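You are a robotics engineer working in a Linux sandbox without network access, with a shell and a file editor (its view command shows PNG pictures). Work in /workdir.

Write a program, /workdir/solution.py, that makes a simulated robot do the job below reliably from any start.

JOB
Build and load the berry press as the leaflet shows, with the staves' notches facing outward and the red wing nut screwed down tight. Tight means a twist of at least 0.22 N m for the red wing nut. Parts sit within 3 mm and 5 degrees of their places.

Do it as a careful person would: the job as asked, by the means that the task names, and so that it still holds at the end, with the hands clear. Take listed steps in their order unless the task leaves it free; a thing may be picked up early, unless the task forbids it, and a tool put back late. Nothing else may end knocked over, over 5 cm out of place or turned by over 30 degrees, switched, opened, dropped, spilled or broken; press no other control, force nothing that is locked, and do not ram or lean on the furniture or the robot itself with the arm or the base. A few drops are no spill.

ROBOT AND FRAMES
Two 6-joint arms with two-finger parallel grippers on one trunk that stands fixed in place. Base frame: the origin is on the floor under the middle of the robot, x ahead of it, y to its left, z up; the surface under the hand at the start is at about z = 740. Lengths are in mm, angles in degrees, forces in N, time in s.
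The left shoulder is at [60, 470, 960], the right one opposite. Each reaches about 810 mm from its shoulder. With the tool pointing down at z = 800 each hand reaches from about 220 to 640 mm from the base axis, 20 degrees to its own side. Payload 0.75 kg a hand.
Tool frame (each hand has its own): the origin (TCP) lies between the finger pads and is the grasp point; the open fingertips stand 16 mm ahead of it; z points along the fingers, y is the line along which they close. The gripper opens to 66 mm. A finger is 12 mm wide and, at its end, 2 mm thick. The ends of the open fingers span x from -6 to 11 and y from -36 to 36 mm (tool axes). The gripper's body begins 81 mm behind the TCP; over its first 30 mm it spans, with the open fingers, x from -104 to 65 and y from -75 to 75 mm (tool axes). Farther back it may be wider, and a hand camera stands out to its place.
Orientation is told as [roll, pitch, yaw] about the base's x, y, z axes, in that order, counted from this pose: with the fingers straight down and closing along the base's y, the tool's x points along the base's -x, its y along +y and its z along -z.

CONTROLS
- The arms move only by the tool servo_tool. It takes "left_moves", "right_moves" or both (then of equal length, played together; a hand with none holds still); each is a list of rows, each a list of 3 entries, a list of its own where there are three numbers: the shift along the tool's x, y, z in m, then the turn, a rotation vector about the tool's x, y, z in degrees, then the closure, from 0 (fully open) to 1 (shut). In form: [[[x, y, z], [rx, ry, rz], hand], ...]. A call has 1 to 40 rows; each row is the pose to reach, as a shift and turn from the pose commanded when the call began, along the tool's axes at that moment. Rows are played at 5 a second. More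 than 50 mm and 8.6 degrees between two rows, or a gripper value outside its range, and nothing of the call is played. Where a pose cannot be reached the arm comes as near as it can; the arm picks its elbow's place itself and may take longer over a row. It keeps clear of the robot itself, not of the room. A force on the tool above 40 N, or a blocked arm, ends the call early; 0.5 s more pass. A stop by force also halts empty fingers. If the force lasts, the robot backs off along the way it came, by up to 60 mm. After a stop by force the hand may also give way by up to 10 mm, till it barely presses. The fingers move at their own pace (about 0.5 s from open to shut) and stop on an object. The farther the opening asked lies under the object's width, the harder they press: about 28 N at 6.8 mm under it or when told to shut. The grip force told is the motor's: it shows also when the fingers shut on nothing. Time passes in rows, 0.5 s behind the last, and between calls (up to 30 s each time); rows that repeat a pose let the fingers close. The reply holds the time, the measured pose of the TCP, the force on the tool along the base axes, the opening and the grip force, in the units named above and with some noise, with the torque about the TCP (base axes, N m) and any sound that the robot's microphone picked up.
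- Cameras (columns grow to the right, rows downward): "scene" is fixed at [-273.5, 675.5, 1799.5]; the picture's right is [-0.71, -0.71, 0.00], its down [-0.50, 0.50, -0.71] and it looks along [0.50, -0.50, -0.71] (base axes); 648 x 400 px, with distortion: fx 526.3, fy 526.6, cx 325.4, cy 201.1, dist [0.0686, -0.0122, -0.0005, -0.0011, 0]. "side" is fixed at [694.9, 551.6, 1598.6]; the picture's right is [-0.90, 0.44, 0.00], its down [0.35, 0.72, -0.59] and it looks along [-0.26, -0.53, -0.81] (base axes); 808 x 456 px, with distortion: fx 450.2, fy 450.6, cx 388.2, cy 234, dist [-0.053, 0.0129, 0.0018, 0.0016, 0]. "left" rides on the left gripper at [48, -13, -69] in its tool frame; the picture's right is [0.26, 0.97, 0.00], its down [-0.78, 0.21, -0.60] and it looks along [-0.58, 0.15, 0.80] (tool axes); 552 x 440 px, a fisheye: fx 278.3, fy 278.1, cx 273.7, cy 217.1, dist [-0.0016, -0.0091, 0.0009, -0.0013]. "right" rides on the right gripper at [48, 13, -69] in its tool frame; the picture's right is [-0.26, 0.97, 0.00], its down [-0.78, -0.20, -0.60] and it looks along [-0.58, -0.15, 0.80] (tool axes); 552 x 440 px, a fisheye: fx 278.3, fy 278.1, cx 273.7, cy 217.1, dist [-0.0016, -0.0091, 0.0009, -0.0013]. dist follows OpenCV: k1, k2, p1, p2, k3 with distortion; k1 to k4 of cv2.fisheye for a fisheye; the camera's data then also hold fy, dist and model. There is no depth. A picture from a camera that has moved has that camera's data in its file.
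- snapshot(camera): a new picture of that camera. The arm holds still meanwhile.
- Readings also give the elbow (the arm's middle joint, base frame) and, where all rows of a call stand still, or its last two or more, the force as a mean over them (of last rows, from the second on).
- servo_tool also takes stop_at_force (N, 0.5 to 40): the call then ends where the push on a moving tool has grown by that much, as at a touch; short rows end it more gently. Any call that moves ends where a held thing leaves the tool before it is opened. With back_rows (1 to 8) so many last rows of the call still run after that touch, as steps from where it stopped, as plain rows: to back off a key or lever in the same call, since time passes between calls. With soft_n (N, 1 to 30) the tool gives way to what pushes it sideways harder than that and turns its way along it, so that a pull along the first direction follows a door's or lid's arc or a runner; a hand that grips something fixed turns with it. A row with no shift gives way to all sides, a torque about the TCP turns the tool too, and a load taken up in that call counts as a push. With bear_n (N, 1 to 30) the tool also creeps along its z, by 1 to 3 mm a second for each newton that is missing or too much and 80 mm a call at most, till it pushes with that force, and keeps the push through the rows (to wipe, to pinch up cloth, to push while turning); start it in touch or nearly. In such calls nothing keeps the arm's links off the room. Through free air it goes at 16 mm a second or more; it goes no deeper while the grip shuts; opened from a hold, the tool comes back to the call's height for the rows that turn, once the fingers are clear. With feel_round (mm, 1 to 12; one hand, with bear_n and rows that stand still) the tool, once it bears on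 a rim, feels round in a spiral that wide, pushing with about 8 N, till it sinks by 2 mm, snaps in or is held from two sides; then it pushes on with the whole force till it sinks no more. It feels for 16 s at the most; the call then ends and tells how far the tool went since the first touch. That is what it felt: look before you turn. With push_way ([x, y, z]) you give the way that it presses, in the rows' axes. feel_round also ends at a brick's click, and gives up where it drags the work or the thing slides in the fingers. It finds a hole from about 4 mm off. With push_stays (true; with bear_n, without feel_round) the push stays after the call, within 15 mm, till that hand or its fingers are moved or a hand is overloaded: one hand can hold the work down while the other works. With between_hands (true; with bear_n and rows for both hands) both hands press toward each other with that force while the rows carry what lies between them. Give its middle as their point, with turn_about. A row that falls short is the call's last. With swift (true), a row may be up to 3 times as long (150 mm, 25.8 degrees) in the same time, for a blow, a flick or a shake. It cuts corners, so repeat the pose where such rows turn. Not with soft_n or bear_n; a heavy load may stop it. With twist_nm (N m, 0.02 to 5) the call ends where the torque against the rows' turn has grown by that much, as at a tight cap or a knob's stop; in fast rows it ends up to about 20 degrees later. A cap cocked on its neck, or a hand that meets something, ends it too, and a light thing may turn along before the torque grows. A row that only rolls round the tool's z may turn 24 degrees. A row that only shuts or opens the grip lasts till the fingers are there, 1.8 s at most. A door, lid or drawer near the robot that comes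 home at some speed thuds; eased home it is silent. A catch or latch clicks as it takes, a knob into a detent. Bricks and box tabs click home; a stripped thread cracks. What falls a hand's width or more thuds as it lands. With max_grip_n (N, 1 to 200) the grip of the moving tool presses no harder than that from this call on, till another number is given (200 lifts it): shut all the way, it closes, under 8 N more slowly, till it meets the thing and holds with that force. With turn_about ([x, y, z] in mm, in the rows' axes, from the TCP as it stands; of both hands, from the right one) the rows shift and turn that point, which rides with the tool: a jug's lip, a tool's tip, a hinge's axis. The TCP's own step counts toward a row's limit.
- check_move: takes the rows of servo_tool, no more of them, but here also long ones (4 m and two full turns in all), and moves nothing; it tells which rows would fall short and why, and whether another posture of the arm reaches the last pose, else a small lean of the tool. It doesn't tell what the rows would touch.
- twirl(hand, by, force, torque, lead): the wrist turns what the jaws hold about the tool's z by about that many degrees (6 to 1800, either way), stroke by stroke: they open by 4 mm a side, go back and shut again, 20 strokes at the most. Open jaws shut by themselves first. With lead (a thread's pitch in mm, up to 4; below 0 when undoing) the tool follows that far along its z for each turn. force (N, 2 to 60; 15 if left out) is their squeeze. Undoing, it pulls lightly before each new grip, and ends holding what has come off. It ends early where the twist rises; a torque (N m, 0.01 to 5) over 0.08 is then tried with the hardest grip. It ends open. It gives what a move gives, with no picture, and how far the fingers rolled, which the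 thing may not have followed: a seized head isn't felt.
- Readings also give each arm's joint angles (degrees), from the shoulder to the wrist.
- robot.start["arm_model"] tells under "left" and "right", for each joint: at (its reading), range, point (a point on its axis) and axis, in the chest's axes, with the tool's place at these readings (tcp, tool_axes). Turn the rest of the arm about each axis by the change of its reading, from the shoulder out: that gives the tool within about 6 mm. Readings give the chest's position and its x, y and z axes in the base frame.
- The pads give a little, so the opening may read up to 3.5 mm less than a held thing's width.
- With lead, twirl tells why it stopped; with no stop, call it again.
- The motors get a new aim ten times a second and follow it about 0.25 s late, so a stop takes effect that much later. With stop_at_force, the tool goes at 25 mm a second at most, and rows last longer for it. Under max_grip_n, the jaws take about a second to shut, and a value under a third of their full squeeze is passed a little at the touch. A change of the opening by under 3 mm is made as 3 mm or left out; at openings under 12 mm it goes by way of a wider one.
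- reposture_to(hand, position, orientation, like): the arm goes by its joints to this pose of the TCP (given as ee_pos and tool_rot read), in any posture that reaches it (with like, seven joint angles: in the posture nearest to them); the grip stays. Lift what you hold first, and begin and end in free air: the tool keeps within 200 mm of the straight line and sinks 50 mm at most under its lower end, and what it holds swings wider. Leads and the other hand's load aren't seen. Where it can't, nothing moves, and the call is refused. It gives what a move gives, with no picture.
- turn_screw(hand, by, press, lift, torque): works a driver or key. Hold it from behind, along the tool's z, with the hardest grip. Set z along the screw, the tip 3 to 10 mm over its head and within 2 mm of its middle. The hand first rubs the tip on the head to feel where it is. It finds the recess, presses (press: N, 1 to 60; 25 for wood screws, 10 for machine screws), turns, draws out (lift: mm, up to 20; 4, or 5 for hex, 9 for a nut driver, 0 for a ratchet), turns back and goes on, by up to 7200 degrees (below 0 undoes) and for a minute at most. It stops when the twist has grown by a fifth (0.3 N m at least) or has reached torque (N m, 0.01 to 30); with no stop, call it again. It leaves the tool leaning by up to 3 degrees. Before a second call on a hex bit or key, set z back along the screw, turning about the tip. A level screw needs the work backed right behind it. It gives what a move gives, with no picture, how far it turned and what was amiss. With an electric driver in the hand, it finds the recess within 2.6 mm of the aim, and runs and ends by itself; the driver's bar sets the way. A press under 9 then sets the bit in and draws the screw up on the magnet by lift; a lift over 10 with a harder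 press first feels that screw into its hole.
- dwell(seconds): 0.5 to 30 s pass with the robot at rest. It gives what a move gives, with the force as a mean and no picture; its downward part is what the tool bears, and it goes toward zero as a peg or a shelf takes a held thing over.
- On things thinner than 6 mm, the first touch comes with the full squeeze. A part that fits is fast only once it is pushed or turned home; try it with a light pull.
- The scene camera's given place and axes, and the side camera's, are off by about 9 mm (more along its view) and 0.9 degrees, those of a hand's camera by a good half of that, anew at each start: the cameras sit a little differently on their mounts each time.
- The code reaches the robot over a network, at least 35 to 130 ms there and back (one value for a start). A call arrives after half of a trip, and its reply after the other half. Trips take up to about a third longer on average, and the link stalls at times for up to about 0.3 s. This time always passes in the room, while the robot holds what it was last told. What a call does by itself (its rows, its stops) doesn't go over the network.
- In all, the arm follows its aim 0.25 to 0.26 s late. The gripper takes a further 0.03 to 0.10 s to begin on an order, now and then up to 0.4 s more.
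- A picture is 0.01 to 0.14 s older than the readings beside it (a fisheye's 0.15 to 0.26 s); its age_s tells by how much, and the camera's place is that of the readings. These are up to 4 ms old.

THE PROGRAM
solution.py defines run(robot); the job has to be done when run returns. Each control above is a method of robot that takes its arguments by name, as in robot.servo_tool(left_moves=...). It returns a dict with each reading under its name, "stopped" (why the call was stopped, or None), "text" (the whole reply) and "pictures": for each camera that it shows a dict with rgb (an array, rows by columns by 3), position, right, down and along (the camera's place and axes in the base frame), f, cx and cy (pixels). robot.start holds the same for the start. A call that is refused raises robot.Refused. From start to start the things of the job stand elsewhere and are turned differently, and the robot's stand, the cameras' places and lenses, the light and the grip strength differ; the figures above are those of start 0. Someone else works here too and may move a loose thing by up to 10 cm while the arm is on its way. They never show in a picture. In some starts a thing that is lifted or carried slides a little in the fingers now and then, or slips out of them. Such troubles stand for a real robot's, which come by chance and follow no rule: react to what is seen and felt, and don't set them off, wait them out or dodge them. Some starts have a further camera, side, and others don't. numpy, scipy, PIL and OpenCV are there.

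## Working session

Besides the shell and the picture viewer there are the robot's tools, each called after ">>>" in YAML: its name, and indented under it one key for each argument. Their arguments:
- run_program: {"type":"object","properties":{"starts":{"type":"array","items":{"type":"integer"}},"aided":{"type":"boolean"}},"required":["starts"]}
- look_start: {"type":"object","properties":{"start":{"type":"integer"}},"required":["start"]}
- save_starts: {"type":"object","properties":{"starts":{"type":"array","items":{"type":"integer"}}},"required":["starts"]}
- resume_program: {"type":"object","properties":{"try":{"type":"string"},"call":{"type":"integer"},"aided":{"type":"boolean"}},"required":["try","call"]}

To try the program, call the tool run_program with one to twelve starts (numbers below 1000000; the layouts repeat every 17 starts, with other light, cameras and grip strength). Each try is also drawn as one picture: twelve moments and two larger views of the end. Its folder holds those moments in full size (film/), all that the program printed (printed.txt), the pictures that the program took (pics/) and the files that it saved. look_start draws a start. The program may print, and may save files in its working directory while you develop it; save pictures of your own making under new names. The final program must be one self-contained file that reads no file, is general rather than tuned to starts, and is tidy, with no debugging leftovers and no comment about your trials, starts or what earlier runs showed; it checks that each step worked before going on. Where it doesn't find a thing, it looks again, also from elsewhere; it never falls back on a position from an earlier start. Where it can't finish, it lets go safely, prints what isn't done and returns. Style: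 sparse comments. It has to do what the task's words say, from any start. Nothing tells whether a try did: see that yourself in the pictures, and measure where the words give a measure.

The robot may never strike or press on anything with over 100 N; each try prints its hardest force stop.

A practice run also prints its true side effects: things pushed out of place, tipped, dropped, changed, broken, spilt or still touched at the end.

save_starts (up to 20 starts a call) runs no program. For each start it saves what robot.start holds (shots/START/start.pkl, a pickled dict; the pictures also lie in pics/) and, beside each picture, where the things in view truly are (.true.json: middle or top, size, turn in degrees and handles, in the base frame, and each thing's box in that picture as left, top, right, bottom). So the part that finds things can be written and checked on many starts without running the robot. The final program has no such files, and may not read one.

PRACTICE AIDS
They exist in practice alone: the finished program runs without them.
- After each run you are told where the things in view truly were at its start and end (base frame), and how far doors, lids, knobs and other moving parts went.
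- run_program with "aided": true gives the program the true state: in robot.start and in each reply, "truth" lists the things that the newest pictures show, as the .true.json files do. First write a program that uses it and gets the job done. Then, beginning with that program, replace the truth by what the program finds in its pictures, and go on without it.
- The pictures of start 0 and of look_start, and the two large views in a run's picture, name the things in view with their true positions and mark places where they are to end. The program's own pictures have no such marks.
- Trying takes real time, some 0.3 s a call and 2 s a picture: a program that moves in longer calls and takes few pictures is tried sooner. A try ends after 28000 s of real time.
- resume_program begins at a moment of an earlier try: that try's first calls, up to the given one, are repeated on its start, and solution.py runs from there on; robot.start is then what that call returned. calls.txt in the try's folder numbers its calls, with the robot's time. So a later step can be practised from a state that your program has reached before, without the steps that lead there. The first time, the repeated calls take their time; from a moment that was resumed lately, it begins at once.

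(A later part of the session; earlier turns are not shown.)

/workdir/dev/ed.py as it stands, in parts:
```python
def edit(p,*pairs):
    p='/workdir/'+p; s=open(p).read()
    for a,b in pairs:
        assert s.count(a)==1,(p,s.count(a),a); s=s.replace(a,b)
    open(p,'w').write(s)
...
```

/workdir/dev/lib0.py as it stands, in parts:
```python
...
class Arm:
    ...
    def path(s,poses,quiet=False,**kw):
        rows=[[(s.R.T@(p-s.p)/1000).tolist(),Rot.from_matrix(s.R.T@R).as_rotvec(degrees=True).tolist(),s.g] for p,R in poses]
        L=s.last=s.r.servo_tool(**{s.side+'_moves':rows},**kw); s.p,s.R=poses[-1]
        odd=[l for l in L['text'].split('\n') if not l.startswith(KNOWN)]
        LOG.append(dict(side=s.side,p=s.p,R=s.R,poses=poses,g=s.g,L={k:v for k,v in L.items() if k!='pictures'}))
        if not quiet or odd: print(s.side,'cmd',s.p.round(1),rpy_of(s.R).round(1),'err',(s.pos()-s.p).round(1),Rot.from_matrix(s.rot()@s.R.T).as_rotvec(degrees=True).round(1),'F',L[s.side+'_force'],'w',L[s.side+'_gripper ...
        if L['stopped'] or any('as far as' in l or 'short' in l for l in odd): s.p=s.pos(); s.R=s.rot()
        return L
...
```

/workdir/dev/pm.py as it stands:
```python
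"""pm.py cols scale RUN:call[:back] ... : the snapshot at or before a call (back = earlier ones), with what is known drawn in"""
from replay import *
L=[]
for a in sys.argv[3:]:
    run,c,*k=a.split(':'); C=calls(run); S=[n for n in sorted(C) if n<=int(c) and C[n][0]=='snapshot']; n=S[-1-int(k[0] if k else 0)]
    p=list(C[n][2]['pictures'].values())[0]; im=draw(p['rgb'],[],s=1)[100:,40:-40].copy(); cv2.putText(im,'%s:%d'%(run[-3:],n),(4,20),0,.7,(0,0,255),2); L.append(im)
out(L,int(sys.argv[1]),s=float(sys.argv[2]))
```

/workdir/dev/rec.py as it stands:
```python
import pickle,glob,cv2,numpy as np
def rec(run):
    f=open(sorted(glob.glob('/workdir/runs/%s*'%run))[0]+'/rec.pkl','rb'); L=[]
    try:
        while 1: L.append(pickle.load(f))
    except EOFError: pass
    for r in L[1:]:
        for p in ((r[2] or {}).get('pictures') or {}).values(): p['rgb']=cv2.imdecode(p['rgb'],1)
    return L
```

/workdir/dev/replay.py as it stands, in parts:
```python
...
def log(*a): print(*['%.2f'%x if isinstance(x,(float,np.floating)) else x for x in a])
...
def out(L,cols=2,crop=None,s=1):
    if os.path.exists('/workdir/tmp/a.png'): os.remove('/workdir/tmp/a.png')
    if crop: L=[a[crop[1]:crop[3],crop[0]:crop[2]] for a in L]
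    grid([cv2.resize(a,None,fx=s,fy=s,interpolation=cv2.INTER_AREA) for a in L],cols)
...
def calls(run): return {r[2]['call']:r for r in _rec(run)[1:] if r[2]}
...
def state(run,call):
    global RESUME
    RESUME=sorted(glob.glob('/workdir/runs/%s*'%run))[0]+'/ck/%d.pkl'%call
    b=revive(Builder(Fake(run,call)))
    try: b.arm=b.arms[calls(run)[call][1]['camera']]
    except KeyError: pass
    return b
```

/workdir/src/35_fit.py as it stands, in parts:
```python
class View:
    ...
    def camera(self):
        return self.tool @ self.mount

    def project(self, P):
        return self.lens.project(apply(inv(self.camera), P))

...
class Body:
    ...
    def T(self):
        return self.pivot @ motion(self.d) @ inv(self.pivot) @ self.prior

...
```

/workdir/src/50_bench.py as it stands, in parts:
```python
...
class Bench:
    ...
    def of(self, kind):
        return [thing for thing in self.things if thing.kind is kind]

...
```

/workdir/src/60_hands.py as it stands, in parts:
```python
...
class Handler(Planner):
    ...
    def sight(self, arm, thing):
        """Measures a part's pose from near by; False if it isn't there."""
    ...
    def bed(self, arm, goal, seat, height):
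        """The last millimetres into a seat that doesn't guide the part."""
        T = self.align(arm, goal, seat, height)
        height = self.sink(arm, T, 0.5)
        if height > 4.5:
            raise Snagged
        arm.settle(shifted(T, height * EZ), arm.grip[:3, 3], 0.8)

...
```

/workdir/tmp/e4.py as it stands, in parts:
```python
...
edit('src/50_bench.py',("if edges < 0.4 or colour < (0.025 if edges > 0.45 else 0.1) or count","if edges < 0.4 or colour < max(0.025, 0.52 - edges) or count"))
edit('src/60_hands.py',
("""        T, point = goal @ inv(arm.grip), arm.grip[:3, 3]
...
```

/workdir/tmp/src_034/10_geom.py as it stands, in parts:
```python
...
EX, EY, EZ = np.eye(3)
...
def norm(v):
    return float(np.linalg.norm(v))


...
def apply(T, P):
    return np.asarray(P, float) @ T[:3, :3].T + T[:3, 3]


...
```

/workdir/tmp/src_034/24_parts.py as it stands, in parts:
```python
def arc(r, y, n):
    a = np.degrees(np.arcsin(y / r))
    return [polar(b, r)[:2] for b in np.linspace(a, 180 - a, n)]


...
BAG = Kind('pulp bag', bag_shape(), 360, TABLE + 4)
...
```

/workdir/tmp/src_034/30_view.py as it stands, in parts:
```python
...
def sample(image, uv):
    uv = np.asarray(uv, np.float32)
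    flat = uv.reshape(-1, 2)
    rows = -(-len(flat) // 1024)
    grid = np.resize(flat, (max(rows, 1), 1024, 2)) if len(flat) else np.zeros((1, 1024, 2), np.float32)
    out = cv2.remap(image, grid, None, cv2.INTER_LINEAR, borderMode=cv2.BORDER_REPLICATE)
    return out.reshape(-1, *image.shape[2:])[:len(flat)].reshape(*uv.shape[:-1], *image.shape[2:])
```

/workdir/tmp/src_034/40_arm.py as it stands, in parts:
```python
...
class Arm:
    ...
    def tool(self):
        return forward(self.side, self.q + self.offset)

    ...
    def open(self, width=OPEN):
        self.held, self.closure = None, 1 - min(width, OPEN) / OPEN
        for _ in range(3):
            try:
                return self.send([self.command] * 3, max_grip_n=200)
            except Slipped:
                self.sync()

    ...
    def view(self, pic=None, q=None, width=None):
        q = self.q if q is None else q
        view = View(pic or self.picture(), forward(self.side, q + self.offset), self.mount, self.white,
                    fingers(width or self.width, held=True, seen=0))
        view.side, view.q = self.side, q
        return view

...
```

```bash
cd /workdir && python3 - <<'E'
import sys; sys.path.insert(0,'dev')
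from ed import *
edit('src/60_hands.py',("        if height > 4.5:\n","        if height > 6.5:\n"))
E
grep -H "RECOVER.*dropped" runs/0[23]*/log.txt | grep -v "^runs/03[13]" | sed -E 's/ +/ /g; s/\[ /[/g; s/ \]/]/g; s/runs.//; s/.log.txt//' | cut -c1-110; ls -d runs/0[23]* | sed 's/_.*//' | uniq -c | tr '\n' ' '; cat dev/drop.py
```

```text
021_start19:[52 98] RECOVER pulp bag held dropped [366.7 -30.4 1020.8] 0.00
022_start27:[193 307] RECOVER pulp bag held dropped [322. 51.6 983.8] 7.00
023_start25:[320 434] RECOVER pulp bag held dropped [467.1 191.5 873.] 0.00
023_start27:[252 358] RECOVER pulp bag held dropped [379.2 109.7 989.5] 0.00
024_start39:[324 500] RECOVER hoop held dropped [352.8 471.5 787.8] 0.00
024_start42:[447 714] RECOVER half board held dropped [349.7 14.7 908.1] 0.00
024_start42:[463 740] RECOVER half board held dropped [358.7 14.6 914.3] 0.00
024_start43:[483 756] RECOVER hoop held dropped [379.8 423.8 913.9] 0.00
025_start46:[338 549] RECOVER hoop held dropped [393.3 307.8 964.3] 0.00
028_start65:[354 604] RECOVER stave held dropped [504.6 348.2 966.5] 0.00
030_start68:[85 174] RECOVER stave held dropped [459.1 106.7 920.6] 0.00
030_start69:[313 520] RECOVER stave held dropped [570. 310.9 964.8] 0.00
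030_start69:[383 629] RECOVER stave held dropped [548.6 285.7 884.7] 0.00
030_start70:[86 171] RECOVER stave held dropped [526.8 505.9 965.1] 0.00
030_start70:[197 354] RECOVER stave held dropped [567.7 453. 965.6] 0.00
030_start70:[269 471] RECOVER stave held dropped [528.8 324.8 903.9] 0.00
030_start70:[570 1048] RECOVER stave held dropped [317.5 297.1 782.1] 0.00
030_start71:[117 207] RECOVER stave held dropped [530.6 216.7 969.1] 0.00
030_start71:[197 335] RECOVER stave held dropped [468.7 59. 923.6] 0.00
032_start100:[87 168] RECOVER stave held dropped [565.7 360.3 965.6] 0.00
032_start100:[165 294] RECOVER stave held dropped [547.5 220.4 957.4] 0.00
032_start100:[405 664] RECOVER half board held dropped [409.9 -47.3 927.5] 0.00
032_start100:[434 711] RECOVER half board held dropped [467. -185.9 846.] 0.00
032_start100:[467 767] RECOVER block held dropped [392.9 106.1 1007.9] 0.00
032_start100:[497 818] RECOVER block held dropped [547.7 20.4 894.1] 0.00
032_start100:[528 875] RECOVER wing nut held dropped [456.5 36.7 955.2] 0.00
032_start100:[558 930] RECOVER wing nut held dropped [454.7 299.8 903.7] 0.00
032_start100:[606 1011] RECOVER plate held dropped [497.1 -54.9 857.9] 0.00
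032_start100:[636 1062] RECOVER hoop held dropped [401.6 121. 997.2] 0.00
032_start100:[692 1159] RECOVER pulp bag held dropped [390.6 29.9 957.9] 0.00
032_start101:[89 180] RECOVER stave held dropped [389.8 95.9 922.1] 0.00
032_start101:[216 402] RECOVER stave held dropped [361.9 92. 1001.6] 0.00
032_start101:[352 641] RECOVER stave held dropped [427.3 211.3 963.9] 0.00
032_start101:[570 1008] RECOVER half board held dropped [404.7 -25.3 945.8] 0.00
032_start101:[598 1056] RECOVER half board held dropped [425.4 -295.8 877.4] 0.00
032_start101:[641 1144] RECOVER block held dropped [428.2 -75.9 937.1] 0.00
032_start101:[686 1232] RECOVER block held dropped [506.6 494.3 872.2] 0.00
032_start101:[716 1282] RECOVER wing nut held dropped [576.4 -283.9 912.9] 0.00
032_start101:[749 1334] RECOVER wing nut held dropped [530.9 -161. 1001.8] 0.00
032_start101:[792 1407] RECOVER plate held dropped [435.9 -176. 855.] 0.00
032_start101:[823 1459] RECOVER hoop held dropped [330.6 219.5 950.9] 0.00
032_start101:[869 1540] RECOVER pulp bag held dropped [304.6 -29.8 992.4] 0.00
032_start103:[135 251] RECOVER stave held dropped [505.2 213.7 901.3] 0.00
032_start103:[291 527] RECOVER stave held dropped [578.4 284.9 964.7] 0.00
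032_start103:[365 644] RECOVER stave held dropped [481. 177.1 1032.6] 0.00
032_start103:[482 852] RECOVER half board held dropped [481.2 -73.8 889.7] 0.00
032_start103:[525 931] RECOVER half board held dropped [546.8 -143.9 874.5] 0.00
032_start103:[569 1018] RECOVER block held dropped [400.6 90.8 1012.] 0.00
032_start103:[603 1078] RECOVER wing nut held dropped [592.4 -195.1 855.1] 0.00
032_start103:[648 1158] RECOVER wing nut held dropped [556.8 -96.5 899.8] 0.00
032_start103:[678 1206] RECOVER plate held dropped [548.7 -31.6 882.1] 0.00
032_start103:[712 1260] RECOVER hoop held dropped [467.4 242.2 1001.9] 0.00
032_start103:[758 1343] RECOVER pulp bag held dropped [439. 16.4 952.3] 0.00
032_start105:[151 294] RECOVER stave held dropped [510.5 177.3 962.3] 0.00
032_start105:[208 392] RECOVER stave held dropped [526. 160. 962.8] 0.00
032_start105:[280 502] RECOVER stave held dropped [322.7 103.5 920.2] 0.00
032_start105:[438 783] RECOVER half board held dropped [462.7 -169.8 900.3] 0.00
032_start105:[510 916] RECOVER block held dropped [354.7 21.7 978.2] 0.00
032_start105:[542 975] RECOVER block held dropped [379.6 -186.4 937.9] 0.00
032_start105:[586 1058] RECOVER wing nut held dropped [543.7 -285.1 853.2] 0.00
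032_start105:[614 1102] RECOVER wing nut held dropped [540.1 -213.4 848.] 0.00
032_start105:[645 1151] RECOVER plate held dropped [572.4 -148. 868.2] 0.00
032_start105:[729 1312] RECOVER hoop held dropped [395.4 151. 990.2] 0.00
032_start105:[771 1389] RECOVER pulp bag held dropped [353. 1. 1018.8] 0.00
032_start106:[88 174] RECOVER stave held dropped [520.6 178.2 1005.8] 0.00
032_start106:[224 414] RECOVER stave held dropped [518. 362.6 966.3] 0.00
032_start106:[278 506] RECOVER stave held dropped [484.1 303.2 964.5] 0.00
032_start106:[492 834] RECOVER half board held dropped [474.5 -81.6 872.7] 0.00
032_start106:[537 922] RECOVER half board held dropped [566.2 -75.4 896.3] 0.00
032_start106:[585 1006] RECOVER block held dropped [472.5 -573. 932.6] 0.00
032_start106:[616 1060] RECOVER block held dropped [552.5 -426.6 903.1] 0.00
032_start106:[663 1146] RECOVER wing nut held dropped [559.1 -21.2 883.1] 0.00
032_start106:[695 1204] RECOVER plate held dropped [523.2 -24.1 873.9] 0.00
032_start106:[769 1346] RECOVER hoop held dropped [442.2 342.8 979.5] 0.00
032_start106:[849 1485] RECOVER pulp bag held dropped [376.5 -4.8 879.5] 0.00
032_start108:[87 178] RECOVER stave held dropped [529.6 190. 880.8] 0.00
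032_start108:[143 275] RECOVER stave held dropped [572.6 395.8 964.2] 0.00
032_start108:[198 370] RECOVER stave held dropped [485.5 262.6 967.6] 0.00
032_start108:[601 1133] RECOVER half board held dropped [488. -62.1 897.5] 0.00
032_start108:[631 1184] RECOVER half board held dropped [417.7 -158.6 870.] 0.00
032_start108:[675 1278] RECOVER block held dropped [603.6 -225.8 991.2] 0.00
032_start108:[702 1329] RECOVER block held dropped [420.8 52.7 1013.9] 0.00
032_start108:[735 1393] RECOVER wing nut held dropped [465.3 -461.8 874.8] 0.00
032_start108:[763 1444] RECOVER wing nut held dropped [583.8 -273.7 979.] 0.00
032_start108:[805 1526] RECOVER plate held dropped [594.6 -177.3 983.] 0.00
032_start108:[833 1580] RECOVER hoop held dropped [429.5 180.2 1001.2] 0.00
032_start108:[899 1708] RECOVER pulp bag held dropped [349.3 -7.9 951.7] 0.00
034_start83:[66 142] RECOVER pulp bag held dropped [383.6 -1. 902.6] 0.00
034_start83:[427 727] RECOVER half board held dropped [319.8 -207.3 820.1] 0.00
034_start83:[455 781] RECOVER half board held dropped [404.8 -236.1 819.4] 0.00
034_start88:[464 825] RECOVER stave held dropped [307.6 93.8 972.7] 0.00
      1 runs/020       6 runs/021       6 runs/022       3 runs/023      10 runs/024       4 runs/025       6 runs/026       6 runs/027       8 runs/028       4 runs/029       4 runs/030       8 runs/031       6 runs/032       5 runs/033      10 runs/034 
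# dev: lets parts fall on purpose
_D = dict(n=0, due=0, rng=None, on=True)
_pick, _send = Handler.pick, Arm.send
def _dpick(self, thing, arm, grasp, T, rise):
    fresh = thing.kind is STAVE and not thing.tumbled and thing.T[2, 3] > TABLE + 5 and not thing.seat
    ok = _pick(self, thing, arm, grasp, T, rise)
    if ok and fresh:
        _D['n'] += 1
        if _D['n'] in (2, 5, 8): _D['due'] = int(_D['rng'].integers(3, 14))
    return ok
def _dsend(self, commands, **options):
    if _D['due'] and self.held and len(commands) > 10:
        r, _D['due'] = min(_D['due'], len(commands) - 3), 0
        poses = [forward(self.side, q) for q in [self.command] + commands[:r + 2]]
        steps = [offset(inv(poses[0]) @ T) for T in poses[1:]]
        self.play([[(d[:3] / 1000).tolist(), d[3:].tolist(), 1.0 if i < r - 1 else max(0, 1 - (self.width + 12) / 66)] for i, d in enumerate(steps)], commands[r + 1])
        self.close(200); log('TESTDROP', r)
        raise Slipped('the held thing left the tool')
    return _send(self, commands, **options)
Handler.pick, Arm.send = _dpick, _dsend
def _trial(self, thing):
    rng, kind = _D['rng'], thing.kind
    for _ in range(3):
        picks = self.takes(thing); side, grasp = min(picks, key=lambda k: picks[k][0] + k[1].cost); arm = self.arms[side]
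        if self.pick(thing, arm, grasp, picks[side, grasp][1], 20): break
    else: return 'no pick'
    try:
        spot = next(self.spots(HOOP, self.relief(thing), partial(handiness, SHOULDER[side], self.base[:3, 3])), self.base)
        goal = lean_to_reach(side, pose(*spot[:2, 3], rng.uniform(860, 940), heading(self.base[:3, 3] - SHOULDER[side])) @ DOWN, np.zeros(3))
        if kind in (BOARD, NUT, BLOCK) and rng.random() < 0.75:
            for T in islice(self.spots(kind, self.relief(thing), partial(handiness, SHOULDER[side], thing.T[:3, 3])), 0, 400, 7):
                G = pose(*T[:2, 3], rng.uniform(860, 930), rng.uniform(0, 360)) @ turn(polar(rng.uniform(0, 360), rng.uniform(70, 120))) @ inv(arm.grip)
                if lean_of(G @ DOWN) < 64 and rate(side, G, 66, self.relief(thing), 20) < 12: break
            else: G = None
            if G is not None:
                self.travel(arm, G); arm.closure = 0; arm.send([arm.command] * 4); arm.close(200); log('TESTDROP tilted'); raise Slipped('x')
        _D['due'] = int(rng.integers(4, 15)); self.travel(arm, goal); _D['due'] = 0
        arm.closure = 0; arm.send([arm.command] * 4); arm.close(200); raise Slipped('x')
    except Slipped: self.recover(arm)
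    first = lean_of(thing.T)
    if _D.setdefault('drag', 2) > 0 and kind is not BAG and thing.tumbled: _D['drag'] -= 1; self.drag_free(thing)
    for n in range(5):
        if not thing.tumbled: break
        m = self.righting(thing)
        if m or not self.drag_free(thing): self.carry(m, kind)
    return 'lean %.0f -> %.0f moves %d' % (first, lean_of(thing.T), n)
def _build(self):
    self.persist(self.survey); _D['rng'] = np.random.default_rng(int(abs(self.base[0, 3]) * 100))
    def guard(name, f, *a):
        try: r = f(*a)
        except Exception as e:
            r = 'FAIL %r' % e; log(_tb.format_exc()) if not isinstance(e, Unfinished) else 0
            if self.busy.held: self.leave()
        log('RESULT', name, r); print(name[:5], r, end='; ')
    if STAVES: self.persist(self.draw_base); guard('staves', self.persist, self.fill, SEATS[STAVE])
    for kind, i in TRIALS:
        if self.of(kind): guard(kind.name, _trial, self, self.of(kind)[0])
STAVES, TRIALS = True, [(BAG, 0), (BAG, 0), (BOARD, 0), (BLOCK, 0), (NUT, 0), (PLATE, 0)]
Builder.build = _build
```

```bash
cd /workdir && cat src/39_seek.py src/20_shapes.py; sed -n 1,92p src/10_geom.py | grep -n "^def \|^import\|^from\|^[A-Z].* = "; cat dev/rt.py | head -30
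```

```text
# ---------------------------------------------------------------- fallen parts

class Witness:
    """A view, with the odds of each pixel for a lost part's colour and its distance to the things that are known."""

    def __init__(self, view, colour, known):
        self.view, self.eye = view, view.camera[:3, 3]
        mask, clear = (cv2.pyrDown(image) for image in (view.mask(colour), view.clear()))
        pixels = 2 * np.dstack(np.meshgrid(*map(np.arange, mask.shape[::-1])))
        labels = np.clip(view.on_level(pixels, TABLE)[:, 0] // 12, 0, 79).astype(int).reshape(mask.shape)  # strips along the grain
        self.depth = np.full(mask.shape, 2000, np.float32)
        for i, P in enumerate(known, 80):
            uv, layer = view.project(P), np.full_like(self.depth, 2000)
            shown = view.lens.inside(uv, 1)
            np.minimum.at(layer, tuple(np.round(uv[shown, ::-1] / 2).astype(int).T), np.linalg.norm(P[shown] - self.eye, axis=1))
            layer = cv2.erode(layer, np.ones((3, 3)))
            labels[layer < self.depth] = i
            self.depth = np.minimum(self.depth, layer)
        usual = np.bincount(labels.ravel(), (mask * clear).ravel()) / (np.bincount(labels.ravel(), clear.ravel()) + 1)
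        usual = cv2.dilate(np.minimum(usual, 0.85)[labels], np.ones((3, 3)))
        self.odds = np.pad(((2 * mask - usual - 0.85) * (0.85 - usual) * clear)[1:-1, 1:-1], 1).astype(np.float32)

    def tells(self, X):
        uv = self.view.project(X) / 2
        return sample(self.odds, uv) * (np.linalg.norm(X - self.eye, axis=-1) < sample(self.depth, uv) + 6)


def leads(witnesses, places, radius):
    """Places round which the views show unexplained colour, the likeliest first; `places` is a grid in x, y and z."""
    odds = np.array([witness.tells(places) for witness in witnesses])
    votes = np.maximum(np.maximum(odds, 0.5 * odds).sum(0).max(2), 0)
    votes = cv2.GaussianBlur(votes, (0, 0), radius / 18)
    while votes.max() > 0.04:
        p = places[np.unravel_index(votes.argmax(), votes.shape)][0]
        votes[np.linalg.norm(places[:, :, 0, :2] - p[:2], axis=2) < 60] = 0
        yield p


class Search:
    """A random search for the poses at which a part best fills the patches of its colour. Poses are of its middle."""

    def __init__(self, kind, witnesses, relief):
        self.witnesses, self.relief, self.random = witnesses, relief, np.random.default_rng(0)
        skin = kind.shape.skin(1.5) - kind.middle
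        self.P = skin[::len(skin) // 200]
        near = skin[cKDTree(skin).query(self.P, 12)[1]]
        self.normals = np.linalg.svd(near - near.mean(1, keepdims=True))[2][:, 2]

    def score(self, poses):
        turns = poses[:, :3, :3].transpose(0, 2, 1).astype(np.float32)
        X, normals = np.float32(self.P @ turns + poses[:, None, :3, 3]), np.float32(self.normals @ turns)
        gain = size = 0
        for witness in self.witnesses:
            ray = np.float32(witness.eye) - X
            area = np.abs((normals * ray).sum(2)) / np.linalg.norm(ray, axis=2) ** 3
            gain, size = gain + (area * witness.tells(X)).sum(1), size + area.sum(1)
        ground = np.maximum(self.relief.levels[2][self.relief.cells(X.reshape(-1, 3))], TABLE).reshape(len(X), -1)
        astray = np.maximum(TABLE - 2 - X[..., 2].min(1), 0) + np.maximum((X[..., 2] - ground).min(1) - 4, 0)
        return gain - 0.015 * size * astray, gain / size

    def climb(self, poses, counts, steps):
        for count, step in zip(counts, steps):
            poses = poses[np.argsort(-self.score(poses)[0])[:count]] if count < len(poses) else poses
            D = self.random.normal(size=(len(poses), 10, 6)) * step * (np.arange(10) > 0)[:, None]
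            tried = np.repeat(poses, 10, 0)
            tried[:, :3, :3] = Rotation.from_rotvec(2.5 * D[..., 3:].reshape(-1, 3), degrees=True).as_matrix() @ tried[:, :3, :3]
            tried[:, :3, 3] += D[..., :3].reshape(-1, 3)
            poses = tried[10 * np.arange(len(poses)) + self.score(tried)[0].reshape(-1, 10).argmax(1)]
        return poses[np.argsort(-self.score(poses)[0])]

    def best(self, places):
        """The best pose that has its middle near one of the places."""
        weight = np.maximum(sum(witness.tells(places) for witness in self.witnesses), 0) ** 2 + 1e-9
        poses = np.tile(np.eye(4), (2000, 1, 1))
        poses[:, :3, :3] = Rotation.from_quat(self.random.normal(size=(2000, 4))).as_matrix()
        poses[:, :3, 3] = self.random.choice(places, 2000, p=weight / weight.sum(dtype=float))
        return self.climb(poses, np.geomspace(160, 6, 12).astype(int), np.geomspace(7, 2, 12))[0]

    def variants(self, T):
        """The best poses among those that differ from one by quarter turns."""
        poses = np.array([T @ turn(way) for way in Rotation.create_group('O').as_rotvec(degrees=True)])
        kept = []
        for T in self.climb(poses, [24] * 8 + [16] * 10, np.geomspace(5, 0.8, 18)):
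            kept += [T] * all(gap(T, other)[1] > 30 for other in kept)
        return kept[:9]


def finger_shape(side):
    def points(rows):
        return [(x, side * y, z) for x, y, z in rows]
    blade = [(8.8, 0, 16), (-0.9, 0, 16), (8.8, 2.1, 16), (-0.9, 2.1, 16),
             (20.2, 5.7, -42), (20.2, 27.8, -42), (-25.8, 6.9, -54), (-25.8, 26, -54)]
    shape = Shape('dark').hull(points(blade), step=1.5, sharp=120, keep=lambda a, b: max(a[2], b[2]) > 0)
    swollen = [(x + np.sign(x - 4), y + (1 if i % 2 * (i > 3) or i in (2, 3) else -1), z + 1) for i, (x, y, z) in enumerate(blade)]
    shape.cover = Shape().hull(points(swollen), weight=0)
    knuckle = [(21, -41), (26, -46), (28, -54), (25, -61), (20, -80), (-26, -80), (-27, -52)]
    shape.cover.hull(points([(x, y, z) for x, z in knuckle for y in (4.5, 29)]), weight=0)
    return shape


FINGERS = {side: finger_shape(side) for side in (-1, 1)}


def fingers(width, **options):
    return [Body(FINGERS[side], pose(y=side * width / 2), **options) for side in (-1, 1)]


def hand_shape(side):
    body = Shape().box((-26, 26), (-76, 76), (-112, -76), weight=0).box((-104, -20), (-24, 24), (-140, -92), weight=0)
    return body.box((25, 68), (side * 3, side * 25), (-95, -66), weight=0).box((-35, 35), (-35, 35), (-235, -110), weight=0)


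HANDS = {'left': hand_shape(-1), 'right': hand_shape(1)}


@lru_cache(None)
def hand_cloud(side, width):
    """Points on the gripper's body and its fingers, in the tool's frame; a narrow gap between the fingers counts as solid."""
    clouds = [HANDS[side].skin(7)]
    for way, finger in FINGERS.items():
        tip, rest = finger.skin(2), finger.cover.skin(5)
        points = np.vstack([tip[tip[:, 2] > -25], rest[rest[:, 2] <= -25]])
        clouds.append(points + EY * way * width / 2)
    if width < 26:
        clouds.append(points[::3] * [1, 0, 1])
    return np.vstack(clouds)
1:from collections import Counter
2:from contextlib import contextmanager
3:from copy import copy
4:from functools import lru_cache, partial
5:from itertools import islice, product
7:import numpy as np
8:import cv2
9:from scipy.ndimage import maximum_filter1d
10:from scipy.optimize import least_squares
11:from scipy.spatial import ConvexHull, cKDTree
12:from scipy.spatial.transform import Rotation
14:TABLE = 740.0
15:EX, EY, EZ = np.eye(3)
20:def unit(v):
25:def norm(v):
29:def wrap(a, period=360.0):
33:def heading(v):
37:def polar(angle, r=1.0, z=0.0):
41:def pose(x=0.0, y=0.0, z=0.0, yaw=0.0):
47:def turn(rotvec):
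53:def motion(d):
60:def offset(T):
64:def inv(T):
71:def apply(T, P):
75:def shifted(T, d):
81:def yaw_of(T):
85:def lean_of(T):
89:def gap(A, B):
import sys
from replay import *
print({k.name:len(v) for k,v in RIGHTING.items()})
for a in sys.argv[1:]:
    st,call=a.split(':'); run='032*_%s'%st
    import glob
    d=[x for x in glob.glob('/workdir/runs/032*') if x.endswith('start%s'%st) or x.endswith('_%s'%st)]
    run=os.path.basename(d[0]); cks=sorted(int(os.path.basename(f)[:-4]) for f in glob.glob(d[0]+'/ck/*.pkl'))
    c=min([k for k in cks if k>int(call)]); b=state(run,c)
    for t in b.things:
        if t.tumbled:
            t0=time.time(); m=b.righting(t)
            print(a,c,t.kind.name,apply(t.T,t.kind.middle),'lean %.0f'%lean_of(t.T),'%.1fs'%(time.time()-t0), m and (m[1].side,'w',m[2].width,'gc %.1f'%m[2].cost,'lean %.0f -> %.0f'%(lean_of(m[3]@m[2].entry@DOWN),lean_of(m[4]@m[2].T@DOWN))))
```

```bash
cd /workdir && for r in runs/03[123]_*; do grep -H -A0 "study pulp bag" $r/log.txt | sed -E 's/ +/ /g; s/\[ /[/g; s/ \]/]/g; s/runs.//; s/.log.txt//' | cut -c1-150 | head -2; done
```

```text
032_start100:[714 1194] study pulp bag [383. -29.1 746.] 5 0.73 0.12 488.75 [348.3 -17.6 768.5] lean 58 TRUE [4.3 3.4 -2.5] tilt 124
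032_start101:[889 1567] study pulp bag [381.5 -212.8 744.] 5 0.71 0.48 638.17 [374.6 -228.1 757.3] lean 93 TRUE [-0.4 -5.1 -2.7] tilt 90
032_start103:[780 1378] study pulp bag [484.5 -20. 744.] 5 0.80 0.24 503.24 [496.1 -14.6 755.7] lean 89 TRUE [6.1 -2.6 -3.3] tilt 90
032_start105:[793 1424] study pulp bag [451.7 -66.3 744.] 5 0.82 0.36 503.74 [441.7 -79.8 754.7] lean 95 TRUE [4.7 0.2 -4.3] tilt 90
032_start106:[871 1520] study pulp bag [348.8 -78.7 744.] 5 0.69 0.23 478.30 [351.7 -82.1 772.1] lean 156 TRUE [-2.3 -0.1 -5.9] tilt 24
032_start108:[919 1735] study pulp bag [333.5 -55.5 744.] 5 0.79 0.13 550.74 [335.6 -54.7 767.2] lean 1 
033_start109:[565 968] study pulp bag [279.5 -112.1 744.] 5 0.78 0.34 574.79 [294.8 -102. 752.8] lean 89 TRUE [2.8 -1. -6.2] tilt 90
--
033_start110:[682 1193] study pulp bag [449.7 -240.8 744.] 5 0.78 0.30 484.59 [497.5 -249.8 766.] lean 4 TRUE [6.5 6.2 -5.] tilt 0
--
033_start111:[442 753] study pulp bag [343.5 -108.4 744.] 5 0.79 0.23 500.57 [342.5 -109. 769.4] lean 4 TRUE [6.5 1. -6.6] tilt 2
033_start112:[656 1112] study pulp bag [342.4 -187.6 744.] 5 0.71 0.27 598.75 [331.6 -173.4 759.4] lean 83 TRUE [0.6 3.6 -5.6] tilt 83
--
033_start114:[764 1263] study pulp bag [391.4 -295.6 746.] 5 0.72 0.31 615.12 [390.7 -295.6 751.1] lean 86 TRUE [5.7 -1.6 -7.9] tilt 90
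--
```

```bash
cd /workdir/dev && python3 pm.py 3 1.1 033_start114:764 033_start114:764:2 033_start114:764:4 033_start109:565:1 032_start106:871:1 032_start100:714:1
```

```text
(no output)
```

View /workdir/tmp/a.png

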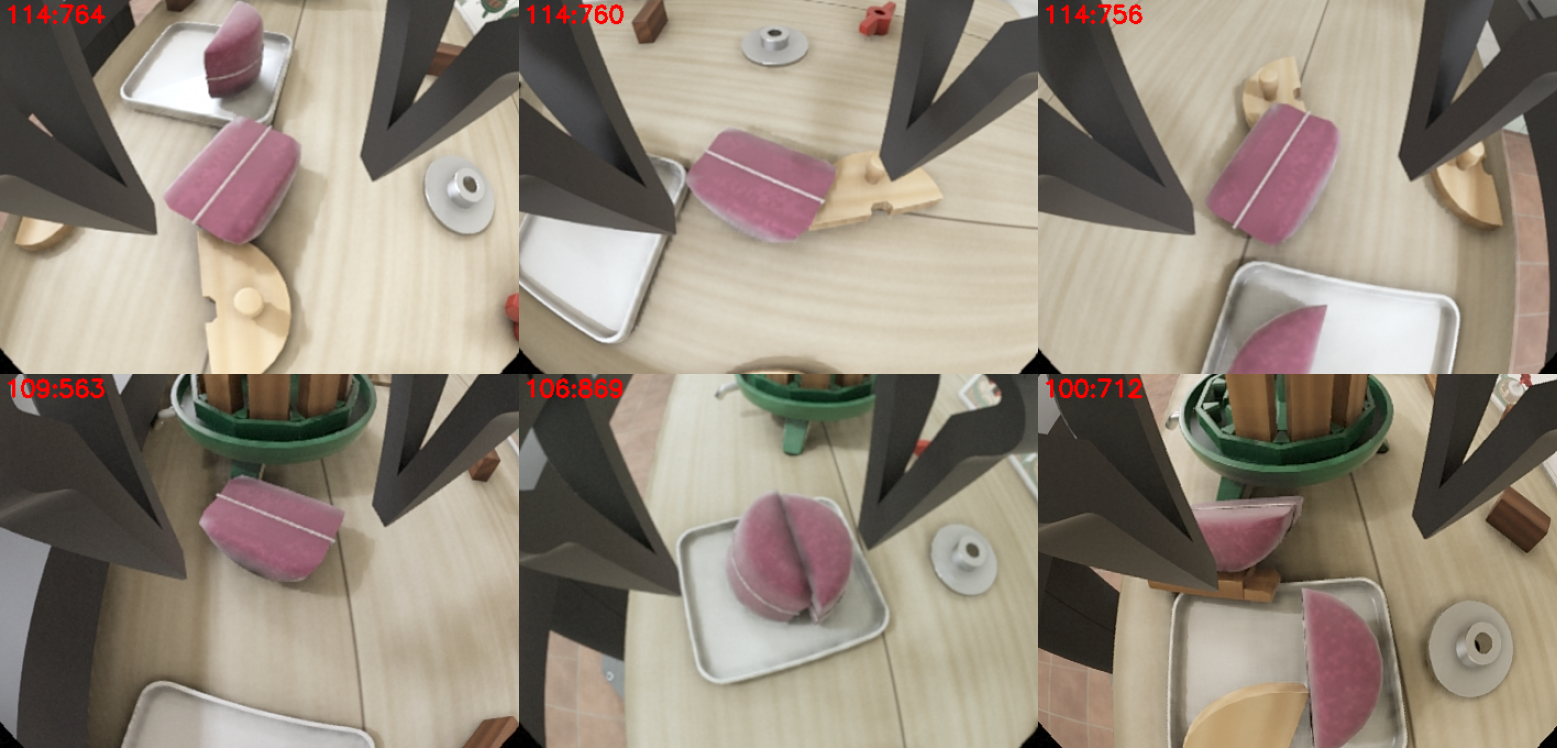

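```bash
cd /workdir && cat src/35_fit.py src/32_colours.py; cd dev; cat > t1.py <<'E'
from replay import *
import re,io,contextlib
ring=np.array([(x,y-29.5,0) for x,y in np.vstack([arc(48.5,11,30),np.linspace((-45,11),(45,11),20)])])
nrm=np.vstack([(ring[:30]+[0,29.5,0])/48.5,np.tile([0,-1,0],(20,1))])
zs=np.arange(4,59,1.)
for run in ('034_start80','034_start81','034_start85','034_start88'):
    for l in open('/workdir/runs/%s/log.txt'%run):
        m=re.match(r'\[(\d+) \d+\] sight pulp',l)
        if m:
            b=state(run,int(m[1])); arm=b.arm
            t=min(b.of(BAG),key=lambda t:norm(t.T[:3,3]-arm.tool[:3,3]))
            with contextlib.redirect_stdout(io.StringIO()): b.sight(arm,t)
            v=arm.view(); g=v.pic['rgb'][...,1].astype(np.float32)
            P=apply(t.T,ring); N=nrm@t.T[:3,:3].T; ray=v.camera[:3,3]-P; ok=(N*ray).sum(1)/np.linalg.norm(ray,axis=1)>0.25
            if ok.sum()<4: continue
            prof=np.array([sample(g,v.project(apply(t.T,ring[ok]+z*EZ))) for z in zs])
            r=np.median(prof[2:-2]-np.maximum(prof[:-4],prof[4:]),1)
            print(run,m[1],ok.sum(),zs[2:-2][r.argmax()],r.max().round(1),np.sort(r)[-4].round(1))
E
python3 t1.py
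```

```text
class View:
    """A picture, with its camera's mount on the tool and the tool's estimated pose."""

    def __init__(self, pic, tool, mount, white=np.zeros(3), own=()):
        self.pic, self.lens = pic, Lens(pic)
        self.tool, self.mount, self.own = tool, mount, list(own)
        rgb = cv2.GaussianBlur(pic['rgb'].astype(np.float32), (0, 0), 0.6)
        r, g, b = np.moveaxis(np.log(rgb + 10) - np.float32(white), 2, 0)
        self.glare = (above(rgb[..., :2], 249, 4) @ [0.45, 0.4]) * (1 - above(rgb[..., 2], 247, 5))  # pale wood, overexposed
        self.tones = np.dstack([(r + g + b) / 3, r - g, b - g])
        self.masks = {}

    @property
    def camera(self):
        return self.tool @ self.mount

    def project(self, P):
        return self.lens.project(apply(inv(self.camera), P))

    def on_level(self, uv, z):
        D = self.lens.rays(uv) @ self.camera[:3, :3].T
        eye = self.camera[:3, 3]
        return eye + D * ((z - eye[2]) / np.minimum(D[:, 2], -1e-3))[:, None]

    def mask(self, colour):
        if colour not in self.masks:
            mask = COLOURS[colour](*np.moveaxis(self.tones, 2, 0))
            self.masks[colour] = np.maximum(mask, self.glare * ('beech' in colour)).astype(np.float32)
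        return self.masks[colour]

    def clear(self):
        """1 where the picture shows neither the lens's rim nor the hand."""
        if 'clear' not in self.masks:
            mask = self.lens.inside(np.dstack(np.meshgrid(*map(np.arange, self.lens.size))), 0).astype(np.float32)
            for shape, T, _ in solids(self, []):
                for corners in shape.cover.corners:
                    P = (corners + (corners[:, None] - corners) * np.linspace(0, 1, 6)[:, None, None, None]).reshape(-1, 3)
                    cv2.fillConvexPoly(mask, cv2.convexHull(self.project(apply(T, P)).astype(np.int32)), 0)
            self.masks['clear'] = mask
        return self.masks['clear']


class Body:
    """Shapes whose common pose a fit may change by about sigma, along and about the axes of a pivot."""

    def __init__(self, parts, T, sigma=0.0, held=False, pivot=None, seen=1.0):
        self.parts = [(parts, np.eye(4))] if isinstance(parts, Shape) else parts
        self.held, self.seen, self.prior = held, seen, T
        self.pivot = pivot if pivot is not None else np.eye(4) if held else pose(*T[:3, 3], yaw_of(T))
        self.sigma = np.maximum(np.broadcast_to(sigma, 6), 1e-3)
        self.d = np.zeros(6)
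        self.score, self.count, self.spread = 0.0, 0, self.sigma

    @property
    def T(self):
        return self.pivot @ motion(self.d) @ inv(self.pivot) @ self.prior

    def placed(self, view):
        return view.tool @ self.T if self.held else self.T


def solids(view, bodies):
    return [(shape, body.placed(view) @ at, body.seen) for body in bodies + view.own for shape, at in body.parts]


def covered(eye, P, things):
    hidden = np.zeros(len(P), bool)
    for shape, T, seen in things:
        M = inv(T)
        hidden[~hidden] = (shape if seen else shape.cover).hides(apply(M, eye), apply(M, P[~hidden]))
    return hidden


class Trace:
    """The edge points of one shape that a view shows, and the steps in the picture near them."""

    def __init__(self, view, shape, T, things, cropped=True):
        eye = view.camera[:3, 3]
        E = shape.outline(apply(inv(T), eye))
        E[:, :9] = np.c_[apply(T, E[:, :3]), E[:, 3:6] @ T[:3, :3].T, E[:, 6:9] @ T[:3, :3].T]
        E = E[view.lens.inside(view.project(E[:, :3]))] if cropped else E[np.abs(E[:, 6:9]).sum(1) > 0]
        E = E[~covered(eye, E[:, :3], things)]
        self.colour, self.P, self.uv = shape.colour, E[:, :3], view.project(E[:, :3])
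        along = view.project(self.P + 0.1 * E[:, 3:6]) - self.uv
        self.normal = unit(along) @ [[0, 1], [-1, 0]]
        self.normal[((view.project(self.P + 0.1 * E[:, 6:9]) - self.uv) * self.normal).sum(1) < 0] *= -1
        self.weight = E[:, 9] * np.minimum(1, np.linalg.norm(along, axis=1) / 0.07)
        self.rim = np.abs(E[:, 6:9]).sum(1) > 0
        if self.rim.any():
            beyond = eye + 1500 * view.lens.rays((self.uv + 2.5 * self.normal)[self.rim]) @ view.camera[:3, :3].T
            self.rim[self.rim] = ~covered(eye, beyond, [t for t in things if t[0].colour == shape.colour])

    def search(self, view, reach):
        s = np.arange(-reach - 4, reach + 5.0)
        line = self.uv[:, None] + s[:, None] * self.normal[:, None]
        side = (self.normal @ [[0, 1], [-1, 0]])[:, None] * 1.2
        tones = sum(sample(view.tones, line + k * side) for k in (-1, 0, 1)) / 3
        step = np.linalg.norm((tones[:, 2:] - tones[:, :-2]) * [1.0, 1.5, 1.5], axis=2)
        a, b, c = step[:, 2:-4], step[:, 3:-3], step[:, 4:-2]
        self.place = s[4:-4] + np.clip(0.5 * (a - c) / np.minimum(a - 2 * b + c, -1e-6), -0.5, 0.5)
        self.strength = np.where((b >= a) & (b > c) & (b > 0.025), b ** 2 / (b ** 2 + 0.07 ** 2), 0)
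        m = sample(view.mask(self.colour), line)
        inner, outer = (m[:, 1:-7] + m[:, 2:-6]) / 2, (m[:, 6:-2] + m[:, 7:-1]) / 2
        self.strength *= np.where(self.rim[:, None], (0.02 + inner) * (1 - 0.9 * outer), 0.4 * (0.05 + inner * outer))
        self.strength *= view.lens.inside(line[:, 4:-4], 2)

    def pull(self, view, X, width):
        """How far off the nearby steps lie, how well they match, and how that changes with each point."""
        now = view.project(X)
        miss = self.place - ((now - self.uv) * self.normal).sum(1)[:, None]
        like = self.strength * np.exp(-0.5 * (miss / width) ** 2)
        total = like.sum(1)
        grad = np.stack([((view.project(X + 0.1 * e) - now) * self.normal).sum(1) for e in np.eye(3)], 1) / 0.1
        return (like * miss).sum(1) / (total + 1e-9), total, grad


def fit(view, bodies, tool_sigma=0.0, reach=10, finest=0.8):
    """Moves the bodies and the view's tool pose till the bodies' edges lie on the picture's."""
    hand = Body([], view.tool, tool_sigma, pivot=pose(*view.tool[:3, 3]))
    watched = [b for b in bodies if b.seen]
    free = [hand] + [b for b in watched if b.sigma.max() > 0.01]
    stiffness = np.concatenate([b.sigma ** -2.0 for b in free])
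    width = reach / 2
    while True:
        things, traces = solids(view, bodies), []
        for b in watched:
            for shape, at in b.parts:
                trace = Trace(view, shape, b.placed(view) @ at, things)
                trace.search(view, int(2.5 * width) + 1)
                traces.append((b, trace, apply(inv(b.placed(view)), trace.P)))
        for w in np.maximum(width * np.array([1, 1, 0.8, 0.65, 0.55]), finest):
            H, g = np.diag(stiffness), -stiffness * np.concatenate([b.d for b in free])
            for b in watched:
                b.count = b.matched = 1e-9
            for b, trace, P in traces:
                X = apply(b.placed(view), P)
                miss, total, grad = trace.pull(view, X, w)
                weight = trace.weight * np.where(trace.rim, 1, min(1, (1.5 / w) ** 2))
                trust = weight * total / (total + 0.08)
                b.count, b.matched = b.count + weight.sum(), b.matched + trust.sum()
                trust *= b.seen * np.minimum(1, 0.25 + total) / (4 * min(w, 2.5) ** 2)
                J = np.zeros((len(X), len(g)))
                for i, f in enumerate(free):
                    if f is b or (f is hand and not b.held):
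                        G = view.tool @ f.pivot if f.held else f.pivot
                        arm = np.radians(np.cross(X - apply(G, f.d[:3]), grad))
                        J[:, 6 * i:6 * i + 6] = np.c_[grad @ G[:3, :3], arm @ G[:3, :3]] * (1 if f is b else -1)
                H += J.T @ (J * trust[:, None])
                g += J.T @ (trust * miss)
            for b, step in zip(free, np.linalg.solve(H, g).reshape(-1, 6)):
                b.d = b.d + step
            view.tool = hand.T
        if width <= finest:
            break
        width = max(width * 0.5, finest)
    for b in watched:
        b.score = b.matched / (b.count + 1)
    for b, spread in zip(free, np.sqrt(np.diag(np.linalg.inv(H))).reshape(-1, 6)):
        b.spread = spread
    view.score = sum(b.matched for b in watched if not b.held) / sum([1] + [b.count for b in watched if not b.held])
    view.spread, view.knowledge = hand.spread, np.linalg.inv(np.linalg.inv(H)[:6, :6]) - np.diag(stiffness[:6])


def above(x, level, soft):
    return np.clip((x - level) / (2 * soft) + 0.5, 0, 1)


def between(x, low, high, soft):
    return above(x, low, soft) - above(x, high, soft)


def beech(shading):
    return lambda light, red, blue: above(red - blue + np.maximum(shading * light, 0.35 * light), 0.085, 0.07) * above(-red, -0.21, 0.04)


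# Tones are logarithms, counted from the table's colour.
COLOURS = {
    'green': lambda light, red, blue: above(-red, 0.22, 0.08),
    'dark': lambda light, red, blue: above(-light, 0.5, 0.25),
    'steel': lambda light, red, blue: 0.5 + 0 * light,
    'oak': lambda light, red, blue: above(red, 0.16, 0.05) * above(-blue, 0.1, 0.06),
    'glossy oak': lambda light, red, blue: between(red, 0.13, 0.6, 0.07),
    'tan': lambda light, red, blue: above(red, 0.05, 0.08) * (1 - above(red + blue, 0.42, 0.08)),
    'walnut': lambda light, red, blue: between(red, 0.19, 0.55, 0.05) * between(blue, -0.3, 0.08, 0.05),
    'pale walnut': lambda *tones: np.maximum(COLOURS['walnut'](*tones), 0.6 * COLOURS['tan'](*tones)),
    'red': lambda light, red, blue: above(red - blue, 0.4, 0.1) * above(red, 0.55, 0.1),
    'berry': lambda light, red, blue: between(red, 0.08, 0.74, 0.05) * above(blue - np.minimum(0.4 * red, 0.1), 0.03, 0.05),
    'glossy berry': lambda light, red, blue: above(red, 0.05, 0.1) * above(red + blue, 0.15, 0.15),
    'pale berry': lambda *tones: np.maximum(COLOURS['glossy berry'](*tones), 0.7 * above(tones[1], -0.16, 0.06)),
    'beech': beech(0.35), 'near beech': beech(0.28), 'shaded beech': beech(0.17),
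    'grey': lambda light, red, blue: above(blue - red, 0.11, 0.05) * between(red, -0.2, 0.08, 0.04),
    'table': lambda light, red, blue: between(red, -0.08, 0.1, 0.02) * between(blue, -0.18, 0.11, 0.02) * above(light, -0.9, 0.1),
    'paper': lambda light, red, blue: above(blue - red, 0.16, 0.04) * above(light, -0.5, 0.1),
}
ON_TABLE = {'oak': 'glossy oak', 'berry': 'glossy berry', 'walnut': 'pale walnut', 'beech': 'near beech'}
ON_PRESS = {'oak': 'tan', 'berry': 'pale berry', 'walnut': 'pale walnut', 'beech': 'shaded beech'}
034_start80 86 11 31.0 42.3 0.0
```

```bash
cd /workdir/dev && cat > t1.py <<'E'
from replay import *
L=[]
for run,c,p in (('033_start114',764,(395,-297,759)),('032_start105',793,(437,-80,759)),('033_start112',656,(331,-177,765))):
    C=calls(run); S=[n for n in sorted(C) if n<=c and C[n][0]=='snapshot'][-5:]
    for n in S[::2]:
        b=state(run,n); v=b.arm.view(); u=v.project(np.array([p],float))[0].astype(int)
        im=np.pad(v.pic['rgb'],((90,90),(90,90),(0,0)))[u[1]:u[1]+180,u[0]:u[0]+180][::-1,::-1,::-1]
        L.append(cv2.resize(im,None,fx=2.3,fy=2.3,interpolation=cv2.INTER_CUBIC))
out(L,3)
E
python3 t1.py
```

```text
(no output)
```

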